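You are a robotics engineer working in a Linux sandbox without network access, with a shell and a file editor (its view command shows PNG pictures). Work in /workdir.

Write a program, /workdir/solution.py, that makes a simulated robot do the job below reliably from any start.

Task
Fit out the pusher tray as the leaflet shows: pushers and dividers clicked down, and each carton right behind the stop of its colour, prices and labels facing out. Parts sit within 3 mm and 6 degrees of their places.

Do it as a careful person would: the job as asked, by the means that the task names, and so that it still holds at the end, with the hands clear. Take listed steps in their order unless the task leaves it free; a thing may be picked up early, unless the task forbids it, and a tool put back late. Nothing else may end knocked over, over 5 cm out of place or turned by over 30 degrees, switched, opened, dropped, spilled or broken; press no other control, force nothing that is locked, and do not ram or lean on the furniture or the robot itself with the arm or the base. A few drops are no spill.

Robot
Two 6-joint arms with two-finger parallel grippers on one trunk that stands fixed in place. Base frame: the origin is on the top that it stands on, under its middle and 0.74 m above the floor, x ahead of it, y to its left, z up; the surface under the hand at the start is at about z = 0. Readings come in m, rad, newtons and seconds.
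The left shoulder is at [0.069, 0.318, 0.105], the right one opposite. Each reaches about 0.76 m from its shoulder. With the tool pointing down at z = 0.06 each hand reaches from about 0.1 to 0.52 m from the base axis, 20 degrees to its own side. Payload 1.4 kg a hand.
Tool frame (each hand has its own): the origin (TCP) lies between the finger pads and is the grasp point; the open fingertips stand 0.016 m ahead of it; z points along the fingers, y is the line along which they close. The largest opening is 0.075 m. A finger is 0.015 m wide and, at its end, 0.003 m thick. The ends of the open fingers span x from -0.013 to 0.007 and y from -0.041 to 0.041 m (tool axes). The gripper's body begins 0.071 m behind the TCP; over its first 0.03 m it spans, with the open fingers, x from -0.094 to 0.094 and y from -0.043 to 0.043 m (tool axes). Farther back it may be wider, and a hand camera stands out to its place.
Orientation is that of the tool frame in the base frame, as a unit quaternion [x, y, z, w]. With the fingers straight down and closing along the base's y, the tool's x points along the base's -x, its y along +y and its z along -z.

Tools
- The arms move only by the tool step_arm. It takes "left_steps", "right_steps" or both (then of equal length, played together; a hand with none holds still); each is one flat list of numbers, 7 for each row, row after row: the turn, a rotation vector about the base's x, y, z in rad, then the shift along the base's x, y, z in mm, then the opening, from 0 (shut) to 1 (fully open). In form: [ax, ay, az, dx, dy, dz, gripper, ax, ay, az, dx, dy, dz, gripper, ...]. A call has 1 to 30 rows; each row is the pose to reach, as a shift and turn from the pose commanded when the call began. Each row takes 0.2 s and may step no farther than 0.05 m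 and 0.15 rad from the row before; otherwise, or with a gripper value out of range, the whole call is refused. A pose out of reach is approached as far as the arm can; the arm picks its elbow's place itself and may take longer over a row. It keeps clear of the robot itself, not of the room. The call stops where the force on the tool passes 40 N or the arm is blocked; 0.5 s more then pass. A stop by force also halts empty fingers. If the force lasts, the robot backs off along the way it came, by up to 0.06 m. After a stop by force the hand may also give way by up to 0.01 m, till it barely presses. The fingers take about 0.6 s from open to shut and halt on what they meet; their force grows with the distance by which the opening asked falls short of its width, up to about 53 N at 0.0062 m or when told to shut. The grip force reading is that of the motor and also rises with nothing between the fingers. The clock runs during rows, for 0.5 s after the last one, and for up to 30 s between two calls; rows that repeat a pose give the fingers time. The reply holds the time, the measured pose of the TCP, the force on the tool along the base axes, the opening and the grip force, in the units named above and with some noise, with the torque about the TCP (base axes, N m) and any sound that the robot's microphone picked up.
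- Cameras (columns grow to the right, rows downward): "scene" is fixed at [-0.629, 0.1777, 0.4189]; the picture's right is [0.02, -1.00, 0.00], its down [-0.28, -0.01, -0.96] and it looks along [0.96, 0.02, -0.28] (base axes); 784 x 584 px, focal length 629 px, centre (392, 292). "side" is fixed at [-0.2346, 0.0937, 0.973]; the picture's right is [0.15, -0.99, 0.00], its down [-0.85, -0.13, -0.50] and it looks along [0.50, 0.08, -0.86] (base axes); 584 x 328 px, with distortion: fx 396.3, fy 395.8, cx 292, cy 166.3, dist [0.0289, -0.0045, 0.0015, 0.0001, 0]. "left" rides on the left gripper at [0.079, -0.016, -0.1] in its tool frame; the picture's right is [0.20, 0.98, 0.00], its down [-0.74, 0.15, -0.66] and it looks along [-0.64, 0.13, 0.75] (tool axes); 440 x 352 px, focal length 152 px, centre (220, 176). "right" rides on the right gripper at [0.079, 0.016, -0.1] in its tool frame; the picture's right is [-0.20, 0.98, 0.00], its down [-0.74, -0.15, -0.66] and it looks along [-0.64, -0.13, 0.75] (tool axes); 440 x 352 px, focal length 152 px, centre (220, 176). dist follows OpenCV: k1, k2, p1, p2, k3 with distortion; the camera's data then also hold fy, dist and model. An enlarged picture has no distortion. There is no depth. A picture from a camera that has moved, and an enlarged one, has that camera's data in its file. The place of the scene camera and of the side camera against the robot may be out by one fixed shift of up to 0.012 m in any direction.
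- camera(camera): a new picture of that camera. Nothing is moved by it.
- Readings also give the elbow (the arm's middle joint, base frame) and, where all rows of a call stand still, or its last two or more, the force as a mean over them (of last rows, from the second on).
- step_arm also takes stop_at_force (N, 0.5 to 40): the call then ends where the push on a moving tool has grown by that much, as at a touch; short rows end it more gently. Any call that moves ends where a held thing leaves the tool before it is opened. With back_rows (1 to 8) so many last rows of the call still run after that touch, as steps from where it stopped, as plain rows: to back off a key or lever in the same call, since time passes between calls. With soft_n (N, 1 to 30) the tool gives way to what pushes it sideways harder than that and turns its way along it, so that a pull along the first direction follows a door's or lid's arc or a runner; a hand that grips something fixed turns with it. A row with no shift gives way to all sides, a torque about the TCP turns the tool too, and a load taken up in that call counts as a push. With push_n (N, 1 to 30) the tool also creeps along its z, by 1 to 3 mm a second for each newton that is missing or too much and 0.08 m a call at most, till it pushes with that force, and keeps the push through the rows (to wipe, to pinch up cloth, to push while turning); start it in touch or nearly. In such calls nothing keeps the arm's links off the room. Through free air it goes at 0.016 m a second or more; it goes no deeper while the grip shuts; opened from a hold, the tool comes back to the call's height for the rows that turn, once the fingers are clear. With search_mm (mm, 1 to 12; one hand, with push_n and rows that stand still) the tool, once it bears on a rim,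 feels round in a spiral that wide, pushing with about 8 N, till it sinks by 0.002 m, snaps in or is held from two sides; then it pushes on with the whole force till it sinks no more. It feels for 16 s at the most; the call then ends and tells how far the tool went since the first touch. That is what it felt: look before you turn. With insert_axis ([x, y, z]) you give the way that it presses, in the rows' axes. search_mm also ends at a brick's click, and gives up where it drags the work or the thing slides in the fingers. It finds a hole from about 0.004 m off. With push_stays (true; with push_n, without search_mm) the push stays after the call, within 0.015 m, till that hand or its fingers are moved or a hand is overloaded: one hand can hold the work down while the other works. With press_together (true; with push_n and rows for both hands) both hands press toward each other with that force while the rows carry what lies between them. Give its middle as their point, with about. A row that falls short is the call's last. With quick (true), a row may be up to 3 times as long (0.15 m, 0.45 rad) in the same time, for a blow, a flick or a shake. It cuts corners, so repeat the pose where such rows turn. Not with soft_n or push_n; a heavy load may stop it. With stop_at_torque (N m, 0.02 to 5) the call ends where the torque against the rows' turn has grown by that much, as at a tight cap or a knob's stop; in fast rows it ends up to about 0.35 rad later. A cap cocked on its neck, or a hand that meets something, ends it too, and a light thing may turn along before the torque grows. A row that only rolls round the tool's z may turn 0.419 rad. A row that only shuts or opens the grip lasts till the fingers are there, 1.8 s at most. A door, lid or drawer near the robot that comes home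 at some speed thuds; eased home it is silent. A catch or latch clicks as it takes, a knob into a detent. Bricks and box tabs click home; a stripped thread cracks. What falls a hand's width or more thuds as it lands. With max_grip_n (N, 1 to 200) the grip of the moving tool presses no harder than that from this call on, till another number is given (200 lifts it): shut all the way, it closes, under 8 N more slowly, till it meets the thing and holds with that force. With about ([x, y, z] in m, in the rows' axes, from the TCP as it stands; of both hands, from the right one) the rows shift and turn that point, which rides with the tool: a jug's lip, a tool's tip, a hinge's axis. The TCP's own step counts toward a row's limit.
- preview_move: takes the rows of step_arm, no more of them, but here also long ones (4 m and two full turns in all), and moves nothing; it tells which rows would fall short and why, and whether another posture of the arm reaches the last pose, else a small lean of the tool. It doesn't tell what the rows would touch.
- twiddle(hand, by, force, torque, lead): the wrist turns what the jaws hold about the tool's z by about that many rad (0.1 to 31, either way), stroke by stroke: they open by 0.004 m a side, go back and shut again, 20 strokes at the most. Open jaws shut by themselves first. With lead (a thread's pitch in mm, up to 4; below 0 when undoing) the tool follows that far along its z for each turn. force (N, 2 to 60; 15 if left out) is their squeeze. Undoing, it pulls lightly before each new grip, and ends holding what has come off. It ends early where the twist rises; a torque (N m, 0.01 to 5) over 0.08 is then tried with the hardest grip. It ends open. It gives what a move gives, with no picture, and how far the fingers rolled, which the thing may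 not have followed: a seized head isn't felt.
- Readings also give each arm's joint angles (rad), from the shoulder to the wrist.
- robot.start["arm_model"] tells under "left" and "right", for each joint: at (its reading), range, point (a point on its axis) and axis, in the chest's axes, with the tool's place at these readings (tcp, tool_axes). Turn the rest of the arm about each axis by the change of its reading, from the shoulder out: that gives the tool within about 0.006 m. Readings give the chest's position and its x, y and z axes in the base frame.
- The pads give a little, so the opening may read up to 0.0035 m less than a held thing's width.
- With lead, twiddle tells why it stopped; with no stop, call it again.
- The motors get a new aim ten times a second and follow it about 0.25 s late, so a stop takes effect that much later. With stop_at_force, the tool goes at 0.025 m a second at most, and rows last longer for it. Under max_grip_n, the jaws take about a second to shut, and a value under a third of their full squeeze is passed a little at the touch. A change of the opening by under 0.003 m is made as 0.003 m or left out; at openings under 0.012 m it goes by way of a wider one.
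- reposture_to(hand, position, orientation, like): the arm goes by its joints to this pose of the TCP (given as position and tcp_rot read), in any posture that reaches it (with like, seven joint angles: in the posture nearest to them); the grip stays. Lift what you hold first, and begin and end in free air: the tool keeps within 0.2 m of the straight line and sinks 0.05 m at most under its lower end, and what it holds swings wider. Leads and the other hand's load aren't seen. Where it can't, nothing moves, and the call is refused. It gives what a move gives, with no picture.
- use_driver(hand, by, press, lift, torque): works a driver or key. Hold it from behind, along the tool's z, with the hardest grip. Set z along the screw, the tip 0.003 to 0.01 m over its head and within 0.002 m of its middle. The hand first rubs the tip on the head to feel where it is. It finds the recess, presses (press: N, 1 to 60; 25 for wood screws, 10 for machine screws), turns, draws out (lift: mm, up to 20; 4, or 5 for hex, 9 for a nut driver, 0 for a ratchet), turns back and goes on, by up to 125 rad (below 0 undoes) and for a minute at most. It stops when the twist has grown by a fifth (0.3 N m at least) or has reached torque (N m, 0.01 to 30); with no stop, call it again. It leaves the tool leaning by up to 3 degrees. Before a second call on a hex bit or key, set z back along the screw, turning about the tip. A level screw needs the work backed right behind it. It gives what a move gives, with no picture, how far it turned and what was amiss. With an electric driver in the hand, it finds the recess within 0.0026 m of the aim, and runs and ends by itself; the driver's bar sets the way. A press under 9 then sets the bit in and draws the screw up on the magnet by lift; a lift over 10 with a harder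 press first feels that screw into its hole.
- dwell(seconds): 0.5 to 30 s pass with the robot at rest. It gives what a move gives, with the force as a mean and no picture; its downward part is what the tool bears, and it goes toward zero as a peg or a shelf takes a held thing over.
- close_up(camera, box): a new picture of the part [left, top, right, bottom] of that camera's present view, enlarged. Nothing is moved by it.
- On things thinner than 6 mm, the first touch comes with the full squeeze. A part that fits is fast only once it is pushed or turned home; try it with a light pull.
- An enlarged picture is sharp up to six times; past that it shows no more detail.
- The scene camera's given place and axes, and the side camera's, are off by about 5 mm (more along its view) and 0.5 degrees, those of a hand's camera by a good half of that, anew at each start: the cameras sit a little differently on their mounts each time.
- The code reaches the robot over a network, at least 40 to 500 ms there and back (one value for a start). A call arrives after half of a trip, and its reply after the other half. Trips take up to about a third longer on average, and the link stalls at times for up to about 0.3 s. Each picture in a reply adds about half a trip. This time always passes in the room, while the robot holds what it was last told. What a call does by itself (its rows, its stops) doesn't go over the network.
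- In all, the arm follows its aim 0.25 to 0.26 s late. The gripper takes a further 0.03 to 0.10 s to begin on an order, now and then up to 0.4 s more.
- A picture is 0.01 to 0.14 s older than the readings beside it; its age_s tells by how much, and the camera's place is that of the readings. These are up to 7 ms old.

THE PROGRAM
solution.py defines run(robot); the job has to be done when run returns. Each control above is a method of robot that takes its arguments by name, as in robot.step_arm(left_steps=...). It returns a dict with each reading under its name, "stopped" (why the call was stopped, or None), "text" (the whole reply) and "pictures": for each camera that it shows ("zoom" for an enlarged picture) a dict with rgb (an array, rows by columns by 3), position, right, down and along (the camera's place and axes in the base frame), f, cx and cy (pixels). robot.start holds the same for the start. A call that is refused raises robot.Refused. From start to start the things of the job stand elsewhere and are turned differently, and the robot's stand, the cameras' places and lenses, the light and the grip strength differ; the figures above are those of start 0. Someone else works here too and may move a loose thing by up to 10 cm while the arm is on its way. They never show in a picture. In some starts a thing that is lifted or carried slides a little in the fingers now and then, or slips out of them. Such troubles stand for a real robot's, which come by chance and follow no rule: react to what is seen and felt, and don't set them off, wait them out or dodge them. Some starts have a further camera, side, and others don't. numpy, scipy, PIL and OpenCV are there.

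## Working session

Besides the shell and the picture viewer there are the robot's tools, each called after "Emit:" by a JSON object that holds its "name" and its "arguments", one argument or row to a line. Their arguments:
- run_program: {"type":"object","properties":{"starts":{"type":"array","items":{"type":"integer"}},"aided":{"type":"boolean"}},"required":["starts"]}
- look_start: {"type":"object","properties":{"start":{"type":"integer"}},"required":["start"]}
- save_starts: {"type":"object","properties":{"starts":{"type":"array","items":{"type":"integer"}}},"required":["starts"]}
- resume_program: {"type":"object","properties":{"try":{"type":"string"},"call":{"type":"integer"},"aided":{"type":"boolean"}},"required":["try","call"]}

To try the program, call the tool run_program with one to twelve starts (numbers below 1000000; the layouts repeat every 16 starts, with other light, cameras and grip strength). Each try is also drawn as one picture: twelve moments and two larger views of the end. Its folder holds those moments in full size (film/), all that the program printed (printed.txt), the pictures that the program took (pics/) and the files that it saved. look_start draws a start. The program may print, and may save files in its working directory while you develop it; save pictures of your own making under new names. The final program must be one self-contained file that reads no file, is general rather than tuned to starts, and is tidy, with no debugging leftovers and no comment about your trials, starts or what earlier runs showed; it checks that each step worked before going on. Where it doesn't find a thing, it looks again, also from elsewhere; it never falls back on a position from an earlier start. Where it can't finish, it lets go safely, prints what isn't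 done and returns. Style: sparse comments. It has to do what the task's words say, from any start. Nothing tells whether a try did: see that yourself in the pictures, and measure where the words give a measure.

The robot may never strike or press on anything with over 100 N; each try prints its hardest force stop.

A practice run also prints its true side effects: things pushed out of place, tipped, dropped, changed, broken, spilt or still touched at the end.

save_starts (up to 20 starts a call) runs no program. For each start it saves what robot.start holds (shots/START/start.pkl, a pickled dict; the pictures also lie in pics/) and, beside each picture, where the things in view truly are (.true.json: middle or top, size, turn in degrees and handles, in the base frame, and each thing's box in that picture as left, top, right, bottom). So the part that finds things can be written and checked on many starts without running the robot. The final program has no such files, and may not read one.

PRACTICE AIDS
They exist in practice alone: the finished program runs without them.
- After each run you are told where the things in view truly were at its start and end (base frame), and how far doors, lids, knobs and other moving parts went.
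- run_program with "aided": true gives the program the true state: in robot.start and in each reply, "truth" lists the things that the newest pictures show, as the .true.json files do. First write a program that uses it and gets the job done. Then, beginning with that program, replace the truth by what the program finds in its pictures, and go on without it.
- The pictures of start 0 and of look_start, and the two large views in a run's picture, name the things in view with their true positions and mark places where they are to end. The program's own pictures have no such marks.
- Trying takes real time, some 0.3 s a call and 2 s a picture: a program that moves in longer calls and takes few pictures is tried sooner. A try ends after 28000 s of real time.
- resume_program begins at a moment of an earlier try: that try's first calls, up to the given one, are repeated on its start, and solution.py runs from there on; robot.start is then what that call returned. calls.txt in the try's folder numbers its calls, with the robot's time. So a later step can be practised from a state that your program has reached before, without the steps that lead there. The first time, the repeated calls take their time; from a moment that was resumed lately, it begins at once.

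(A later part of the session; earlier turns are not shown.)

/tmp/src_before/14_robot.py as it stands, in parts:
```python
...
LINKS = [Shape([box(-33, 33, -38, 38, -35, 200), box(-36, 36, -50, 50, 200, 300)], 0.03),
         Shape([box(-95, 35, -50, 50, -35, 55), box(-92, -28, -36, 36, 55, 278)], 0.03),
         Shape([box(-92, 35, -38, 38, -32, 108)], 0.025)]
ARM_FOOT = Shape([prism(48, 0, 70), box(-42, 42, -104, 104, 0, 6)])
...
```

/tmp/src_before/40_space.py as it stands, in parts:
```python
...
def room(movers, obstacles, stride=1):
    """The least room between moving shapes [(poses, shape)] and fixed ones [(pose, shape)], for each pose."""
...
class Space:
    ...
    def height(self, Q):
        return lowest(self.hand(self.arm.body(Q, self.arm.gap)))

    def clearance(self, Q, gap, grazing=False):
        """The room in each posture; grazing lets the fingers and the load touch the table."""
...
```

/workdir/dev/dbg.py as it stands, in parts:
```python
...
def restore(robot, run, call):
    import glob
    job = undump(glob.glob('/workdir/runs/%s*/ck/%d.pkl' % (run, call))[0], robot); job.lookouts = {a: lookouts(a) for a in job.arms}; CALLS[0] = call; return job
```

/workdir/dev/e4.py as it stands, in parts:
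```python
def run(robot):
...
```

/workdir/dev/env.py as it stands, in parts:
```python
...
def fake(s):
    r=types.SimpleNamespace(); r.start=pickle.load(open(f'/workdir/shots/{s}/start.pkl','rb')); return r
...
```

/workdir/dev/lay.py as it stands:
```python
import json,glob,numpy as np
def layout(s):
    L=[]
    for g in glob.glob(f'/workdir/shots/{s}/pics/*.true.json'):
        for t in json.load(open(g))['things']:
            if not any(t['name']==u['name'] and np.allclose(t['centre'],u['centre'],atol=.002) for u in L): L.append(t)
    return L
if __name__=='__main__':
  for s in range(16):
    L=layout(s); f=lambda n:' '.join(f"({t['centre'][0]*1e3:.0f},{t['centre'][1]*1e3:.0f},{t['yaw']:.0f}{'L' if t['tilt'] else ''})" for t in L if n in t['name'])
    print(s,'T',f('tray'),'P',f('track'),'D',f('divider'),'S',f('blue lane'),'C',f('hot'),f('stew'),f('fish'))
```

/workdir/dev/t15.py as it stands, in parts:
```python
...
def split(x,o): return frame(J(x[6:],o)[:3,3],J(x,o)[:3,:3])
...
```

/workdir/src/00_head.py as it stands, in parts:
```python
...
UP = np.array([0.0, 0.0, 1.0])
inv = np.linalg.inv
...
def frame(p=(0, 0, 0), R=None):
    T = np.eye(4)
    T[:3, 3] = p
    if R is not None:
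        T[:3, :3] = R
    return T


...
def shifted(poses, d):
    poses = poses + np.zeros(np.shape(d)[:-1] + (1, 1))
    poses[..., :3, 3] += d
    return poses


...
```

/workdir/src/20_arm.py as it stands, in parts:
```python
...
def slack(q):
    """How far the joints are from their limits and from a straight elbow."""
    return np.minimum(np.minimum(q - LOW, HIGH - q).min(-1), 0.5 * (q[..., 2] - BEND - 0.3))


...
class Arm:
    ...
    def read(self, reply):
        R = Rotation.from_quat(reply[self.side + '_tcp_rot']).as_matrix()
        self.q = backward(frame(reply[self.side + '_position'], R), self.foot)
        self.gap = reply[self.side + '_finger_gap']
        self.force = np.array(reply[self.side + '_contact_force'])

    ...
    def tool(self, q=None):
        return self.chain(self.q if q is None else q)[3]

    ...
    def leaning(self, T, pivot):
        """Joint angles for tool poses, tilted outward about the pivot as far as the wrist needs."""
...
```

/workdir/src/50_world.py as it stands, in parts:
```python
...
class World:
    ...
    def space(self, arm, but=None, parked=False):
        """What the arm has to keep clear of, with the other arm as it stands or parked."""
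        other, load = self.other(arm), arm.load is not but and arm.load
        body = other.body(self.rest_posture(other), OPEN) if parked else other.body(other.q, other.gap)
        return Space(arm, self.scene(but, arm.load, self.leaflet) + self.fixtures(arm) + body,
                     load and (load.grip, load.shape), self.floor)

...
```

```bash
cd /workdir; cat dev/e2.py; sed -n '385,475p' runs/023_start32/log.txt | cut -c1-170
```

```text
def dithers(robot):
    arms = [Arm(robot, s) for s in ('left', 'right')]; rng = np.random.default_rng(int(os.getcwd()[-2:]))
    def both(paths):
        for i in range(0, len(paths[0]), 30):
            k = {}
            for a, p in zip(arms, paths):
                A, *poses = forward(np.array([a.aim, *p[i:i + 30]]))[3]
                k[a.side + '_steps'] = np.ravel([np.r_[rotv(T[:3, :3] @ A[:3, :3].T), (T - A)[:3, 3] / MM, 1] for T in poses]).tolist(); a.aim = p[i:i + 30][-1]
            o = robot.step_arm(**k)
            for a in arms: a.read(o)
            if o['stopped'] or 'out of reach' in o['text']: log(o['text'])
    def go(Q):
        n = max(len(a.steps(q)) for a, q in zip(arms, Q)); return [list(np.linspace(a.aim, q, n + 1)[1:]) for a, q in zip(arms, Q)]
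    both(go([np.array([a.q[0], -0.3, 1.7, 1.3, PI / 2, 0]) for a in arms]))
    V = [(22, 1.5, .6, [1, 1, -1, -1]), (22, 2.0, .7, [1, 1, -1, -1]), (12, 1.8, .8, [1, 1, -1, -1]), (16, 3, 1, [1, -1]), (16, 2, 1, [1, -1]), (10, 2.5, 1.5, [1, -1]), (16, 1.6, 1.6, [1, -1]), (16, 4.5, 1, [1, -1])]
    rec = []
    for r in (0.2, 0.35, 0.48):
        Q = [a.joints(frame(a.foot + (r * np.cos(.5), np.sign(a.foot[1]) * r * np.sin(.5), .19), rotm((0, 0, np.sign(a.foot[1]) * .8)) @ rotm((0, PI - .35, 0)))) for a in arms]
        both(go(Q))
        for rep in range(4):
            for v, (n, a0, a1, pat) in enumerate(V):
                d = rng.choice([-2.5, 2.5], 6) * DEG; size = np.linspace(a0, a1, n) * np.resize(pat, n)
                both([[q + d / 2] + [q + d] * 3 + [q + d / 2, q] + list(q + size[:, None] * STICTION) + [q] * 2 for q in Q])
                rec.append((r, v, Q, [a.q for a in arms])); pickle.dump(rec, open('d.pkl', 'wb'))

def seeks(robot):
    job = Job(robot); job.survey(); seat = STAGES[1][1]
    thing, goals = job.choose([seat]); _, ((arm, grasp, X, how), *rest), skew = Planner(job, thing, goals).search()
    job.pick(thing, arm, grasp, skew); checkpoint(job)
    S = job.tray.T @ seat.at; flip = inv(S) @ X
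    over = lambda E: arm.tool(seat.posture(arm, S, E, flip @ inv(thing.grip)))
    job.descend(arm, over(shift(z=.03))); checkpoint(job)
    for mode, dx in [(m, d) for d in (2.5, -3.5, 0, -2) for m in ('search', 'sweep')]:
        arm.settle(over(shift(z=.02)), 3 * MM); S = job.sight(arm, seat)[1].T @ seat.at
        arm.settle(over(shift(dx * MM, 0, .016)))
        T = over(np.eye(4)); rel = lambda: offset(S, arm.tool() @ thing.grip @ inv(flip)) * U
        log('MODE', mode, dx, rel())
        if mode == 'search':
            o = robot.step_arm(**{arm.side + '_steps': [0.] * 7 * 2}, push_n=8, search_mm=5, insert_axis=[0, 0, -1]); arm.read(o); arm.aim = arm.q
            log(' '.join(l for l in o['text'].split('\n') if not l.startswith(('right', 'chest', 'left_j', 'left_e')))); log('  ->', rel())
        else:
            arm.creep(over(shift(dx * MM, 0, -.002))); log('  down', rel(), arm.force)
            for x in (4, -4):
                if rel()[2] < 5: break
                arm.creep(over(shift((dx + x) * MM, 0, -.002)), stride=.0007); log('  sweep', x, rel(), arm.force)
        arm.send(arm.steps(arm.q) + [arm.q] * 2); arm.creep(shift(z=.022) @ arm.tool(), stride=.003); log('  up', rel(), arm.force)
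        checkpoint(job)

def run(robot):
    robot = Counted(robot)
    (seeks if os.getcwd()[-2:] in ('32', '34') else dithers)(robot)
    import resource; log('mem', resource.getrusage(resource.RUSAGE_SELF).ru_maxrss / 1e3)
2004 c640    settle 0 [-0.1 -0.2 -0.1 -0.1 -0.2 -0. ] 0.2
2011 c641    lower 0.001 [ 0.6 -0.3 18.4] [ 1.  -0.6 -0.2] [-1.6 -0.9 14.4] set()
2027 c643    settle 0 [-0.4  0.3  0.5  0.1  0.   0.1] 0.6
2029 c645    grip 0.63 34 [-0.5  0.2  0.4 -0.3 -0.4 -0. ] gap 3.3
2029 c645    tray 0.75 410 [ 0.2  0.9 -0.5 -0.5 -0.3  0.1]
2038 c646    lower 0.001 [ 0.5 -0.6 18. ] [ 1.1 -0.5 -0.2] [-0.6  0.7 14.7] set()
2053 c648    settle 0 [-0.2  0.3  0.9 -0.1  0.1 -0. ] 0.6
2055 c650    grip 0.74 37 [ 1.9 -0.4 -0.1  0.5  0.4  0. ] gap 3.3
2055 c650    tray 0.74 423 [-0.1  0.8 -0.7 -0.4 -0.4  0.1]
2071 c652    settle 1 [-0.4 -0.4  0.1 -0.  -0.1  0.1] 0.6
2078 c653    lower 0.001 [ 0.7 -0.1 18.2] [ 1.1 -0.6  0. ] [-1.4  0.5 14.9] set()
2093 c655    settle 0 [-0.1  0.  -0.  -0.1 -0.1 -0. ] 0.2
2095 c657    grip 0.74 36 [ 0.2  0.  -0.4  0.1  0.4  0.1] gap 3.3
2095 c657    tray 0.75 413 [ 0.4  1.  -0.4 -0.5 -0.3 -0. ]
2103 c658    lower 0.001 [ 1.4  0.3 17.3] [ 1.  -0.7 -0.3] [-1.1 -0.3 14.8] set()
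2118 c660    settle 0 [ 0.2 -0.  -0.  -0.   0.   0.1] 0.2
2121 c662    grip 0.59 32 [-0.5  0.1 -0.2 -0.1  0.3  0. ] gap 3.3
2121 c662    tray 0.74 409 [-0.   0.9 -0.6 -0.4 -0.4  0.1]
2131 c663    lower 0.001 [-0.3 -0.1 17.5] [ 1.1 -0.2 -0.1] [-0.4 -0.2 13.2] set()
2138 c664 TROUBLE the blue stop does not go in
2138 c664 CK
2145 c666 STEP blue stop held 1.1 l[6,-1,36 w4 t5] 0
2153 c670    grip 0.60 39 [ 0.8 -0.1 -0.1  0.1  0.7 -0.2] gap 3.3
2154 c670    tray 0.74 521 [ 0.4  0.6 -0.6 -0.6 -0.3 -0. ]
2162 c671    settle 0 [ 1.1  0.4  1.  -0.1  0.1 -0.1] 1.3
2164 c673    grip 0.65 37 [-0.4 -0.  -0.2 -0.   0.2  0.1] gap 3.3
2164 c673    tray 0.74 415 [-0.2  0.5 -0.5 -0.5 -0.4  0.1]
2173 c674    settle 0 [-0.5 -0.6 -0.4  0.1  0.1  0.1] 0.9
2182 c675    lower 0.001 [-0.1 -0.2 17.4] [ 1.2 -0.5  0.1] [-0.6 -0.4 13.7] set()
2198 c677    settle 0 [-0.4 -0.4 -1.2  0.3 -0.2 -0.1] 0.9
2200 c679    grip 0.65 35 [ 0.   0.   0.  -0.   0.  -0.1] gap 3.1
2201 c679    tray 0.73 418 [ 0.4  0.5 -0.5 -0.6 -0.4  0.1]
2217 c681    settle 1 [-0.2  0.1  0.7 -0.1  0.2  0. ] 0.5
2225 c682    lower 0.001 [ 0.5  0.  16.8] [ 0.7 -0.2 -0.1] [-2.1 -0.4 13.7] set()
2240 c684    settle 0 [-0.9  0.2 -0.5  0.2 -0.2 -0.1] 1.0
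2242 c686    grip 0.65 35 [ 0.3  0.  -0.2  0.   0.4 -0. ] gap 3.1
2243 c686    tray 0.74 422 [ 0.1  0.8 -0.5 -0.6 -0.4  0.1]
2258 c688    settle 1 [-0.8 -0.4 -0.6  0.1  0.  -0. ] 1.0
2265 c689    lower 0.001 [-0.3 -1.3  4.1] [0.1 0.4 0.1] [1.1 1.4 3.6] set()
2268 c690    bear 9.0 [-0.2  0.1 -0.2] [-0.1  0.1 -0.1  0.1 -0.2 -0. ] [1.5 1.  7.9] set()
2282 c697    tray 0.72 601 [ 0.7 -0.1 -1.  -0.5 -0.5 -0.1]
2282 c697    seated? blue stop 0.74 0.74 46 [ 0.4 -0.  -0.   0.   0.  -0.2]
2284 c698 CK
2284 c698 STEP green stop [440.5 542.8  12. ] 0.5 l[2,0,42 w4 t15] 0
2290 c702    confirm green stop 0.75 60 [ 0.5  0.1  0.1 -0.2  0.   0.4]
2290 c702    review stop holder 0.70 144 1.7
2290 c702    review red stop 0.00 0 0.0
2295 c703    settle 0 [ 1.9 -0.9  2.1  0.1  0.2 -0.1] 1.9
2299 c704    creep [-1.1 -1.6 -6.1] [-0.1  0.3  0. ] lag [-1.1 -1.6 -6.1] [-1.7 -1.1 -1.6]
2301 c705    creep [ 1.7 -0.1  4.2] [ 0.3 -0.2 -0.1] lag [ 1.1 -1.   0.5] [-0.8 -0.6 -0.2]
2302 c706    creep [-1.2 -1.2 -1.4] [-0.1  0.3 -0.1] lag [-0.8 -2.2 -2.5] [0.2 1.  0. ]
2304 c707    shut gap 3.1 [ 2.1  1.2 -0.6]
2315 c710    grip 0.60 16 [2.8 0.5 0.7 0.1 0.6 0.1] gap 3.1
2315 c710 CK
2315 c710 STEP green stop held 0.3 l[5,-0,39 w4 t14] 0
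2325 c714    grip 0.73 46 [-0.3 -0.  -0.3  0.   0.6  0. ] gap 3.1
2325 c714    tray 0.69 489 [-0.7  0.7 -0.7 -0.6 -0.   0.1]
2333 c715    settle 0 [ 0.9  1.7 -0.  -0.2 -0.1  0.1] 2.1
2335 c717    grip 0.60 36 [-0.2  0.  -0.1 -0.  -0.  -0. ] gap 3.1
2336 c717    tray 0.69 432 [ 0.1  0.8 -0.7 -0.5 -0.4 -0. ]
2344 c718    settle 0 [-0.4  0.5 -1.4  0.1 -0.2 -0.1] 0.8
2351 c719    lower 0.001 [-0.2 -0.1 -0.9] [-0.  -0.2 -0. ] [-0.8  1.1 -0.7] set()
2353 c720    bear 9.0 [-0.3  0.2 -0.2] [ 0.   0.1 -0.   0.1 -0.   0. ] [-0.6  0.1  5.5] set()
2356 c721    bear 13.5 [-0.4  0.7 -0.6] [ 0.1  0.1  0.1 -0.  -0.   0.1] [-0.6 -0.2  9.8] set()
2372 c728    tray 0.68 468 [-0.2  0.3 -1.  -0.5 -0.2  0.1]
2372 c728    seated? green stop 0.72 0.72 42 [ 0.5 -0.3 -0.1  0.1  0.  -0.1]
2374 c729 CK
2374 c729 STEP red stop [371.9 401.9  12. ] 1.4 l[13,0,42 w4 t0] 0
2378 c733    confirm red stop 0.70 48 [-0.1  1.2  0.2 -0.1  0.1 -0.4]
2378 c733    review stop holder 0.65 167 2.8
2382 c734    settle 0 [-0.6 -2.1 -2.1  0.4 -0.5  0. ] 2.4
2386 c735    creep [-2.  -1.5 -2.6] [-0.2  0.2  0. ] lag [-2.  -1.5 -2.6] [-1.6 -0.8 -0.1]
2387 c736    creep [2.5 1.  2.6] [ 0.4 -0.5 -0.1] lag [1.3 0.1 1. ] [0.5 0.  0.5]
2389 c737    creep [ 0.7 -0.7  0.6] [ 0.  -0.1  0. ] lag [ 0.9 -1.   0.6] [-0.5 -0.5  0. ]
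2391 c738    shut gap 3.3 [0.1 0.  0.2]
2400 c741    grip 0.34 10 [ 0.1 -0.1 -0.1  0.1  0.2 -0. ] gap 3.3
2400 c741 CK
2400 c741 STEP red stop held 0.8 l[13,0,43 w4 t0] 0
2409 c745    grip 0.66 24 [-0.2  0.1  0.2 -0.2  0.2 -0. ] gap 3.3
2410 c745    tray 0.77 534 [ 0.7 -0.6 -1.6 -0.4 -0.  -0.2]
2418 c746    settle 0 [ 1.3  0.6  2.5 -0.3  0.5  0. ] 2.2
2419 c748    grip 0.55 22 [-0.6  0.1 -0.1 -0.1  0.  -0. ] gap 3.3
2420 c748    tray 0.73 457 [ 0.5 -0.7 -1.5 -0.5  0.1 -0. ]
2434 c750    settle 1 [-0.2  0.3 -0.4  0.2 -0.1 -0.2] 0.5
2441 c751    lower 0.001 [-0.9 -0.4 -0.1] [ 0.3 -0.   0.1] [-0.9  0.5  0.9] set()
2444 c752    bear 9.0 [ 0.2  0.4 -0.4] [-0.1  0.   0.  -0.1 -0.3 -0.1] [1.  0.3 7.9] set()
2447 c753    bear 13.5 [ 0.2  0.9 -0.6] [-0.   0.1  0.  -0.1 -0.4 -0.2] [-0.4 -0.1 11.1] set()
2461 c760    tray 0.77 530 [ 2.1 -1.1 -1.1 -0.5 -0.2 -0.2]
2461 c760    seated? red stop 0.70 0.70 39 [ 0.7 -0.4 -0.2  0.1  0.   0. ]
2463 c761 CK
2463 c761 STEP blue carton [ 65.4 114.4   0. ] 0.0 l[-0,0,85 w30 t0] 0
```

```bash
cd /workdir; grep -n "STEP.*stop" runs/023_start3[346]/log.txt | cut -c1-200; ls runs/023_start32/ck runs/023_start36/ck runs/023_start34/ck | tr '\n' ' '
```

```text
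runs/023_start33/log.txt:292:1167 c497 STEP green stop [259.5 673.8  12. ] 0.7 l[2,0,42 w4 t15] 0
runs/023_start33/log.txt:304:1200 c510 STEP green stop held 0.6 l[0,0,42 w4 t15] 0
runs/023_start33/log.txt:320:1266 c533 STEP blue stop [252.7 595.8  12. ] 0.7 l[2,0,42 w4 t15] 0
runs/023_start33/log.txt:329:1294 c543 STEP blue stop held 0.3 l[3,0,40 w4 t15] 0
runs/023_start33/log.txt:342:1353 c562 STEP red stop [245.4 517.4  12. ] 1.4 l[13,0,42 w4 t0] 0
runs/023_start33/log.txt:350:1383 c572 STEP red stop held 15.4 l[23,-0,50 w4 t14]air r[-8,0,10 w4 t90]air l[13,0,42 w4 t0] 0
runs/023_start33/log.txt:360:1455 c588 STEP red stop held 7.8 r[-7,-1,10 w4 t90]air l[13,0,42 w4 t0] 0
runs/023_start33/log.txt:371:1520 c605 STEP red stop held 0.3 l[12,-0,43 w4 t0] 0
runs/023_start33/log.txt:384:1588 c624 STEP green stop [212.3 312.4  11.9] 1.8 l[2,0,42 w4 t15] 0
runs/023_start33/log.txt:394:1619 c635 STEP green stop held 0.3 l[2,-0,44 w4 t15] 0
runs/023_start34/log.txt:270:1222 c476 STEP blue stop [410.1 481.2  12. ] 0.6 l[2,0,42 w4 t15] 0
runs/023_start34/log.txt:280:1250 c486 STEP blue stop held 0.3 l[1,0,43 w4 t15] 0
runs/023_start34/log.txt:293:1312 c505 STEP green stop [467.  535.1  12. ] 0.7 l[2,0,42 w4 t15] 0
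runs/023_start34/log.txt:302:1348 c516 STEP green stop held 0.3 l[8,0,39 w4 t15] 0
runs/023_start34/log.txt:315:1408 c535 STEP red stop [354.  428.6  12. ] 1.4 l[13,0,42 w4 t0] 0
runs/023_start34/log.txt:323:1436 c545 STEP red stop held 0.8 l[13,0,42 w4 t0] 0
runs/023_start36/log.txt:311:1388 c546 STEP blue stop [415.1 448.5  12. ] 0.6 l[2,0,42 w4 t15] 0
runs/023_start36/log.txt:323:1419 c558 STEP blue stop held 0.2 l[4,-0,44 w4 t15] 0
runs/023_start36/log.txt:336:1474 c577 STEP red stop [346.9 410.   12. ] 1.4 l[13,0,42 w4 t0] 0
runs/023_start36/log.txt:345:1500 c587 STEP red stop held 1.9 l[15,-0,42 w4 t1] 0
runs/023_start36/log.txt:390:1803 c642 STEP red stop held 1.3 l[13,-2,37 w4 t7] 0
runs/023_start36/log.txt:433:2104 c696 STEP red stop held 16.1 l[15,-1,35 w4 t5]air r[-20,0,6 w4 t120]air l[13,0,42 w4 t0] 0
runs/023_start36/log.txt:443:2173 c711 STEP red stop held 7.9 r[-20,0,6 w4 t120]air l[13,0,42 w4 t0] 0
runs/023_start36/log.txt:452:2230 c725 STEP red stop held 1.6 l[15,-0,41 w4 t1] 0
runs/023_start36/log.txt:465:2290 c744 STEP green stop [482.6 487.4  56. ] 15.2 l[2,0,2 w4 t165]air r[-8,0,44 w4 t60] 0
runs/023_start36/log.txt:475:2322 c756 STEP green stop held 13.8 l[3,-0,6 w4 t165]air r[-8,0,44 w4 t60] 0
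runs/023_start36/log.txt:484:2380 c770 STEP green stop held 21.0 r[-9,-1,42 w4 t61]air l[2,0,2 w4 t165]air r[-8,0,44 w4 t60] 0
runs/023_start36/log.txt:494:2436 c785 STEP green stop held 13.4 l[3,0,2 w4 t165]air r[-8,0,44 w4 t60] 0
runs/023_start36/log.txt:505:2491 c801 STEP green stop held 5.1 r[-8,-0,41 w4 t60] 0
runs/023_start32/ck: 0.pkl 179.pkl 189.pkl 207.pkl 224.pkl 238.pkl 250.pkl 262.pkl 277.pkl 291.pkl 304.pkl 316.pkl 329.pkl 345.pkl 360.pkl 372.pkl 403.pkl 418.pkl 428.pkl 457.pkl 470.pkl 497.pkl 509.pkl 534.pkl 544.pkl 563.pkl 590.pkl 597.pkl 604.pkl 611.pkl 664.pkl 698.pkl 710.pkl 729.pkl 741.pkl 761.pkl 770.pkl 796.pkl 807.pkl 835.pkl 846.pkl 855.pkl 868.pkl 881.pkl  runs/023_start34/ck: 0.pkl 152.pkl 164.pkl 180.pkl 198.pkl 208.pkl 224.pkl 242.pkl 255.pkl 265.pkl 276.pkl 290.pkl 305.pkl 315.pkl 339.pkl 351.pkl 378.pkl 390.pkl 415.pkl 425.pkl 476.pkl 486.pkl 505.pkl 516.pkl 535.pkl 545.pkl 566.pkl 575.pkl 602.pkl 612.pkl 643.pkl 652.pkl 662.pkl 671.pkl 698.pkl  runs/023_start36/ck: 0.pkl 166.pkl 179.pkl 195.pkl 213.pkl 220.pkl 228.pkl 242.pkl 252.pkl 263.pkl 280.pkl 297.pkl 308.pkl 318.pkl 329.pkl 346.pkl 362.pkl 373.pkl 406.pkl 421.pkl 433.pkl 474.pkl 485.pkl 511.pkl 521.pkl 546.pkl 558.pkl 577.pkl 587.pkl 640.pkl 694.pkl 711.pkl 725.pkl 744.pkl 756.pkl 770.pkl 785.pkl 801.pkl 833.pkl 844.pkl 871.pkl 880.pkl 913.pkl 922.pkl 931.pkl 943.pkl 959.pkl 
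```

```bash
cd /workdir; cat dev/tt.py; for s in 32 33 34 36; do echo == $s; for n in hot stew fish; do python3 dev/tt.py 023_start$s $n 0 2000 | tail -1; done; grep "seated? .* carton" runs/023_start$s/log.txt; done; sed -n '/STEP blue carton held/,+18p' runs/023_start34/log.txt | cut -c1-170
```

```text
import json,sys,numpy as np
run,name,a,b=sys.argv[1],sys.argv[2],int(sys.argv[3]),int(sys.argv[4]); tray=None
for l in open(f'/workdir/runs/{run}/truth.jsonl'):
    c,T=json.loads(l)
    tray=next((t for t in T if 'tray' in t['name']),tray)
    if a<=c<=b:
        y=np.radians(tray['yaw']); R=np.array([[np.cos(y),np.sin(y)],[-np.sin(y),np.cos(y)]])
        for t in T:
            if name in t['name']:
                p=R@(np.array(t['centre'][:2])-tray['centre'][:2])*1e3-(0,4)
                print(c,t['name'][:10],'x %.1f y %.1f z %.0f'%(*p,t['centre'][2]*1e3),'yaw',t['yaw']-tray['yaw'],'tilt',t.get('tilt'))
== 32
883 hot spice  x 199.7 y 50.4 z 48 yaw 159.0 tilt 0
883 stew spice x -6.3 y -72.3 z 70 yaw 0.0 tilt 0
883 fish spice x 56.0 y -73.3 z 70 yaw 0.0 tilt 0
2567 c796    seated? blue carton 0.87 0.87 68 [-0.4 -0.9 -0.2  0.1 -0.2 -0. ]
2684 c835    seated? green carton 0.88 0.88 56 [ 1.7 -0.8 -0.6  0.1  0.1  0.2]
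== 33
763 hot spice  x -63.1 y -73.0 z 70 yaw 0.0 tilt 0
763 stew spice x -8.6 y -75.3 z 70 yaw 0.0 tilt 1
763 fish spice x 55.7 y -74.6 z 70 yaw 0.0 tilt 0
1775 c688    seated? blue carton 0.78 0.78 65 [ 0.2 -1.3 -0.1  0.1  0.2 -0.6]
1876 c723    seated? red carton 0.67 0.67 59 [ 1.3  0.5  0.2  0.1  0.4 -0.3]
1973 c757    seated? green carton 0.70 0.70 55 [-0.4 -2.5 -0.1  0.4 -0.1 -0.6]
1985 c764    seated? red carton 0.59 0.59 41 [ 1.4  0.8 -0.1  0.4  0.1 -0.3]
1985 c764    seated? red carton 0.65 0.65 34 [ 1.3  0.9 -0.1 -0.3  0.2  0.7]
1985 c764    seated? green carton 0.66 0.66 87 [-0.3 -2.  -0.   1.  -0.1 -0. ]
1985 c764    seated? green carton 0.73 0.73 86 [ 0.2 -1.4  1.1 -0.1 -0.1  0.3]
1986 c764    seated? blue carton 0.63 0.63 39 [-0.1 -1.3 -0.2  0.3  0.  -0. ]
1986 c764    seated? blue carton 0.74 0.74 53 [ 0.2  0.4  0.1 -0.1  0.5 -0.1]
== 34
703 hot spice  x -62.3 y -71.7 z 70 yaw 0.0 tilt 0
703 stew spice x -7.1 y -71.6 z 70 yaw 0.0 tilt 0
703 fish spice x 58.2 y -73.9 z 70 yaw 1.0 tilt 0
1635 c602    seated? blue carton 0.80 0.80 82 [ 2.  -0.7 -0.4  0.1 -0.   0.7]
1767 c642    seated? red carton 0.86 0.86 77 [ 0.8  0.6 -0.7 -0.1  0.1  0.2]
1962 c698    seated? green carton 0.85 0.85 52 [ 0.4  1.  -0.  -0.1  0.4  0.1]
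1972 c704    seated? red carton 0.64 0.74 20 [ 0.6  0.7 -1.3  0.2  0.4  0.1]
1972 c704    seated? red carton 0.75 0.75 70 [ 1.4  0.9  0.5  0.1 -0.1  0.1]
1972 c704    seated? green carton 0.77 0.77 83 [ 0.8  0.3  0.  -1.   0.2  0. ]
1972 c704    seated? green carton 0.72 0.72 60 [ 0.6  0.8  0.7 -0.1 -0.1  0. ]
1973 c704    seated? blue carton 0.72 0.72 34 [ 2.5 -0.8 -0.1 -0.   0.3  0.4]
1973 c704    seated? blue carton 0.65 0.65 26 [ 1.9 -0.6 -0.   0.1  0.3  0.3]
== 36
948 hot spice  x 109.1 y -195.1 z 115 yaw 23.0 tilt 28
948 stew spice x 186.9 y -29.6 z 48 yaw 113.0 tilt 0
948 fish spice x 56.7 y -72.5 z 70 yaw 0.0 tilt 0
2714 c871    seated? blue carton 0.81 0.81 66 [-0.5  0.  -0.3 -0.  -0.1  0. ]
2820 c910    seated? red carton 0.72 0.72 81 [-1.9  2.6  1.4 -0.2  0.1  0.1]
2823 c913    seated? red carton 0.78 0.78 59 [-2.   3.3  0.3 -0.4 -0.3 -0.1]
1539 c575 STEP blue carton held 0.0 l[-1,0,84 w30 t0] 0
1547 c579    grip 0.87 85 [-0.2 -0.   0.  -0.2 -0.1 -0.2] gap 29.0
1547 c579    tray 0.60 593 [-1.1 -0.  -1.4 -0.1  0.   0. ]
1563 c581    settle 1 [-0.3  1.   0.1 -0.2 -0.1  0. ] 1.4
1565 c583    grip 0.67 85 [-0.1 -0.   0.3 -0.1  0.3 -0. ] gap 29.0
1565 c583    tray 0.62 581 [-0.4  0.2 -0.9  0.   0.  -0. ]
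1577 c585    creep [-0.4  0.1 -3.5] [-0.2  0.1  0.1] lag [-0.4  0.1 -3.5] [ 0.  -0.2 -1.7]
1580 c586    creep [ 0.6 -0.2  3.3] [-0.1  0.  -0. ] lag [ 0.4 -0.1  1.2] [-0.4 -0.4 -0.6]
1583 c587    creep [-0.9 -0.2 -2.3] [-0.2  0.1  0.1] lag [-0.7 -0.3 -2.4] [-0.3 -0.1 -0.9]
1590 c588    creep [ 0.8  0.4 -4.9] [-0.6  0.5  0.1] lag [ 0.8  0.4 -4.9] [ 0.4 -0.5 -1.1]
1593 c589    creep [-0.1 -0.   1.9] [ 0.3 -0.4  0.1] lag [ 0.4  0.2 -1.1] [ 0.3  0.3 -0.6]
1601 c590    settle 0 [ 0.6 -0.7 -0.5  0.2 -0.1 -0. ] 1.1
1602 c592    grip 0.76 69 [0.4 0.  0.  0.  0.9 0.1] gap 29.0
1602 c592    tray 0.70 534 [ 0.8 -0.  -0.7 -0.1 -0.1 -0.1]
1612 c593    settle 0 [-0.5  0.2 -0.5  0.1 -0.2 -0.2] 0.9
1617 c594    creep [ 0.4  0.2 -3.1] [-0.1  0.1  0.1] lag [ 0.4  0.2 -3.1] [ 0.3  0.  -0.8]
1620 c595    creep [ 0.3 -0.3  0. ] [-0.1  0.1  0.2] lag [ 0.6 -0.1 -1.8] [ 2.1 -0.5 -0.5]
1624 c596    lower 0.001 [ 0.4 -0.3 -1.3] [0.  0.1 0.2] [0.9 0.5 0.2] set()
1635 c602    tray 0.71 608 [ 0.7 -0.9 -1.2 -0.1 -0.2 -0. ]
```

```bash
cd /workdir; sed -n '/c880 STEP/,$p' runs/023_start36/log.txt | cut -c1-170; cat dev/t38.py | head -30; cat dev/t35.py
```

```text
2734 c880 STEP red carton held 0.3 l[-0,-3,83 w44 t14] 0
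2741 c884    grip 0.84 79 [ 1.1 -0.2 -1.1 -0.4 -0.7  0.1] gap 43.5
2741 c884    tray 0.79 613 [-0.3 -0.2 -0.4  0.2  0.2  0.1]
2746 c885    settle 0 [-0.6 -0.3  1.2  1.   0.2 -0.2] 1.9
2747 c887    grip 0.84 81 [-0.   0.   0.  -0.3 -0.4 -0.3] gap 43.5
2747 c887    tray 0.77 567 [ 0.1 -0.2 -0.2  0.2  0.1  0.1]
2759 c889    settle 1 [-1.  -0.9  1.7  0.3  0.1  0. ] 2.0
2767 c891    creep [-1.4 -0.3 -5.5] [ 0.6  0.5 -0.2] lag [-1.4 -0.3 -5.5] [-0.6 -0.8 -1. ]
2769 c892    creep [ 3.2 -1.4  2.6] [-0.1 -0.4  0.2] lag [ 2.4 -1.6 -0.7] [ 1.7 -1.3  0.2]
2771 c893    creep [-2.1  0.2 -4.9] [ 0.6  0.6 -0.2] lag [-1.  -0.8 -6.7] [ 1.2 -0.7 -0.7]
2777 c894    creep [-1.3  0.2 -5.3] [0.8 0.3 0.2] lag [-1.3  0.2 -5.3] [ 0.5  0.6 -1.7]
2779 c895    creep [ 2.1 -0.4  1.4] [-0.1 -0.2 -0.6] lag [ 1.3 -0.3 -1.8] [ 0.8 -0.4 -1.5]
2785 c896    settle 0 [-0.2 -0.3 -0.8  0.1 -0.1 -0.1] 0.7
2786 c898    grip 0.71 67 [-0.8  0.2  1.2  0.6  0.6 -0.1] gap 43.2
2786 c898    tray 0.85 500 [ 0.9  0.8 -0.2  0.2  0.2 -0.2]
2800 c900    settle 1 [-0.4 -0.8 -1.6 -0.1 -0.2  0.2] 1.2
2804 c901    creep [ 3.  -1.2 -1.7] [ 0.3 -0.2  0.1] lag [ 3.  -1.2 -1.7] [0.8 0.1 0.8]
2807 c902    creep [ 2.8 -1.4 -0.9] [-0.  -0.2  0.4] lag [ 4.7 -2.2 -2. ] [ 2.7  0.4 -0.5]
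2809 c903    creep [ 0.9 -0.2 -1.6] [0.2 0.1 0.1] lag [ 4.5 -1.8 -3.2] [ 2.7 -0.4 -0.7]
2813 c904    lower 0.001 [ 3.9 -0.5  0.2] [-0.3 -0.4  0.3] [ 1.  -0.3 -0.3] set()
2820 c910    tray 0.77 560 [ 0.1  0.1 -0.8  0.1  0.1 -0. ]
2820 c910    seated? red carton 0.72 0.72 81 [-1.9  2.6  1.4 -0.2  0.1  0.1]
2823 c913    tray 0.77 475 [ 0.1 -0.3 -0.4  0.1  0.   0.1]
2823 c913    seated? red carton 0.78 0.78 59 [-2.   3.3  0.3 -0.4 -0.3 -0.1]
2823 c913 TROUBLE the red carton does not sit right
2823 c913 CK
2823 c913 STEP red carton [450.4 294.6  22.6] 0.4 l[2,0,85 w30 t15] 0
2827 c916    confirm red carton 0.86 62 [ 0.5  0.1 -1.2 -0.2  0.   0.1]
2827 c916    review stop holder 0.65 166 3.7
2831 c917    settle 0 [ 0.2 -1.1  2.3 -1.   0.2  0.2] 1.5
2835 c918    creep [ 0.  -0.1 -2.4] [-0.6  0.2  0.1] lag [ 0.  -0.1 -2.4] [ 0.8 -0.5 -1.3]
2838 c919    shut gap 29.4 [ 2.2 -0.6 -0.1]
2848 c922    grip 0.72 29 [ 2.   0.1  0.5  0.1  0.3 -0. ] gap 29.4
2848 c922 CK
2848 c922 STEP red carton held 0.2 l[4,-0,82 w30 t15] 0
2852 c926    grip 0.84 67 [ 0.3 -0.2 -0.3  0.1 -0.2 -0.1] gap 29.4
2853 c926    tray 0.70 401 [-0.5 -0.2 -0.9 -0.2  0.   0.2]
2859 c927    settle 0 [-0.8  0.9 -1.3 -0.4 -0.2  0.2] 1.8
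2860 c929    grip 0.81 74 [-0.5  0.1  0.1  0.1  0.4 -0.1] gap 29.4
2860 c929    tray 0.70 391 [-0.3 -0.4 -0.7 -0.1 -0.   0.1]
2873 c931    creep [16.3 16.1 12.5] [ 1.  -5.4 -0.8] lag [16.3 16.1 12.5] [1.6 3.1 2.9]
2873 c931 TROUBLE something is in the way of the left hand
2873 c931 CK
2879 c933 STEP red carton held 0.2 l[4,-0,82 w30 t15] 0
2885 c937    grip 0.63 87 [ -6.5   0.5   7.2   1.  -19.   -0.4] gap 29.4
2885 c937    tray 0.64 294 [ 1.3  1.5 -0.5  0.  -0.2 -0.1]
2893 c938    settle 0 [ 2.1  0.7  1.  -0.4  0.3  0.4] 2.3
2897 c940    grip 0.75 84 [ 2.   1.   0.5  0.6 -3.9 -0.2] gap 29.4
2897 c940    tray 0.70 246 [-0.3 -0.3 -0.1 -0.   0.1  0.1]
2903 c941    settle 0 [ 1.7  0.3  2.5 -0.4  0.2  0.5] 1.6
2915 c943    creep [10.  10.4 15.5] [-0.3 -4.3 -0.9] lag [10.1 10.4 15.5] [1.  1.5 1.4]
2915 c943 TROUBLE something is in the way of the left hand
2915 c943 CK
2924 c945 STEP red carton held 4.1 l[-3,-1,75 w30 t37]table l[-0,0,56 w30 t0] 0
2935 c948    grip 0.72 35 [  3.6  -0.    3.3   0.3 -18.8  -0.3] gap 29.4
2943 c950    settle 0 [-5.4  3.6 -2.1  0.3 -0.2  7.3] 13.4
2948 c951    creep [-5.7  4.4 -0.3] [ 0.  -0.2  7.8] lag [-0.4  1.9 -0.4] [ 0.1  1.5 -1.5]
2955 c953    creep [-2.9  1.6  2.1] [0.4 0.  7.2] lag [2.3 0.3 1.8] [ 1.1 -0.9 -0.8]
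2964 c955    creep [-5.   3.1  0.7] [ 0.1 -0.2  7.7] lag [1.7 1.1 1.6] [-0.7 -0.4 -0.6]
2975 c959 CK
2975 c959 STEP red carton [233.1 284.8   0. ] 0.3 l[-0,0,56 w30 t0] 0
2976 c959 TROUBLE no free way for the left arm
2976 c959 CK
2976 c959 STEP red carton [233.1 284.8   0. ] 0.4 l[2,0,85 w30 t15] 0
2976 c959 TROUBLE no free way for the left arm
2976 c959 END 418 MB 135 s cpu
exec(open('/workdir/dev/t31.py').read().replace("exec(open('/workdir/dev/t30.py').read())","exec(open('/workdir/dev/t30.py').read().replace('w=World(fake(s))','w=Job(fake(s))'))").replace('stages()[:k]','STAGES[:k]'))
w=truth_world(15); fill(w,2)
for c in (1,2):
    t=w.things[6+c]; seats(w,t,STAGES[2][c],6); picks(w,t)
    p=Planner(w,t,[STAGES[2][c]]); f=p.ends[1].min(0); print([(p.holds[i][0].side,gname(p.holds[i][1]),round(f[i],1)) for i in np.argsort(f)[:6]])
__name__='x'; src=open('/workdir/dev/t30.py').read().replace('w=World(fake(s))','w=Job(fake(s))'); exec(src)
for s in map(int,sys.argv[1:]):
    w=truth_world(s); t0=time.time(); print('==',s,end='')
    for seats in STAGES:
        while w.free(seats):
            try: t,g=w.choose(w.free(seats))
            except Trouble: print('  STUCK',[x.kind.name for x in w.free(seats)],end=';'); break
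            c,steps,sk=Planner(w,t,g).search(); print(' ',t.name[0]+t.name.split()[-1][0],'%.1f'%c,'skew%.0f'%(sk/DEG) if sk else '',show(steps) if c>3 and len(steps)>1 or c>5 else steps[0][0].side[0],end=';')
            if isinstance(steps[-1][3],Seat): t.leave(w.tray.spot,steps[-1][3])
            else: t.leave(Spot(steps[-1][2])); print('MOVED',end='')
    print(' %.0fs'%(time.time()-t0),flush=True)
```

```bash
cd /workdir; cat > dev/ck.py <<'E'
exec(open('/workdir/dev/env.py').read())
_l=log; exec(open('/workdir/dev/dbg.py').read()); log=_l; log_reply=lambda *a:None
def load(run,call): return restore(fake(int(run.split('start')[1])%16),run,call)
E
cat > dev/t43.py <<'E'
exec(open('/workdir/dev/ck.py').read())
j=load('023_start36',959); a=j.arms[0]; np.set_printoptions(precision=2)
print(a.q,a.aim,a.tool()[:3,3],slack(a.q),a.gap)
sp=j.space(a); print(sp.clearance(a.aim[None],a.gap),sp.clearance(a.aim[None],a.gap,True),sp.height(a.aim[None]))
body=a.body(a.aim[None],a.gap)
for t in j.things:
    if t.T is not None: print(t.name,[round(room([b],[(t.T,t.shape)])[0]*1e3) for b in body]) if room(body,[(t.T,t.shape)])[0]<.03 else 0
print('foot',[round(room([b],[(frame(a.foot),ARM_FOOT)])[0]*1e3) for b in body[:4]])
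back=inv(body[4][0]); print('upper',[round(room([(back@T,s)],[(np.eye(4),LINKS[0])])[0]*1e3) for T,s in body[:4]])
poses=shifted(a.tool(a.aim),np.arange(0,.17,.016)[:,None]*UP); Q=a.leaning(poses,poses[:,:3,3]); print(slack(Q),sp.clearance(Q,a.gap,True)*1e3)
E
python3 dev/t43.py
```

```text
[-0.75 -0.24  2.3   1.51  0.66 -2.05] [-0.75 -0.23  2.3   1.52  0.67 -2.05] [0.24 0.28 0.11] 0.007000142523725383 0.0544
[0.01] [0.01] [0.06]
red carton [13, 10, 30, 30, 30, 30, 30]
foot [30, 30, 30, 30]
upper [30, 30, 30, 30]
[ 0.01  0.01  0.    0.    0.   -0.05 -0.11 -0.16 -0.22 -0.27 -0.33] [10.12  7.95 18.   25.   25.   25.   25.   25.   25.   25.   25.  ]
```

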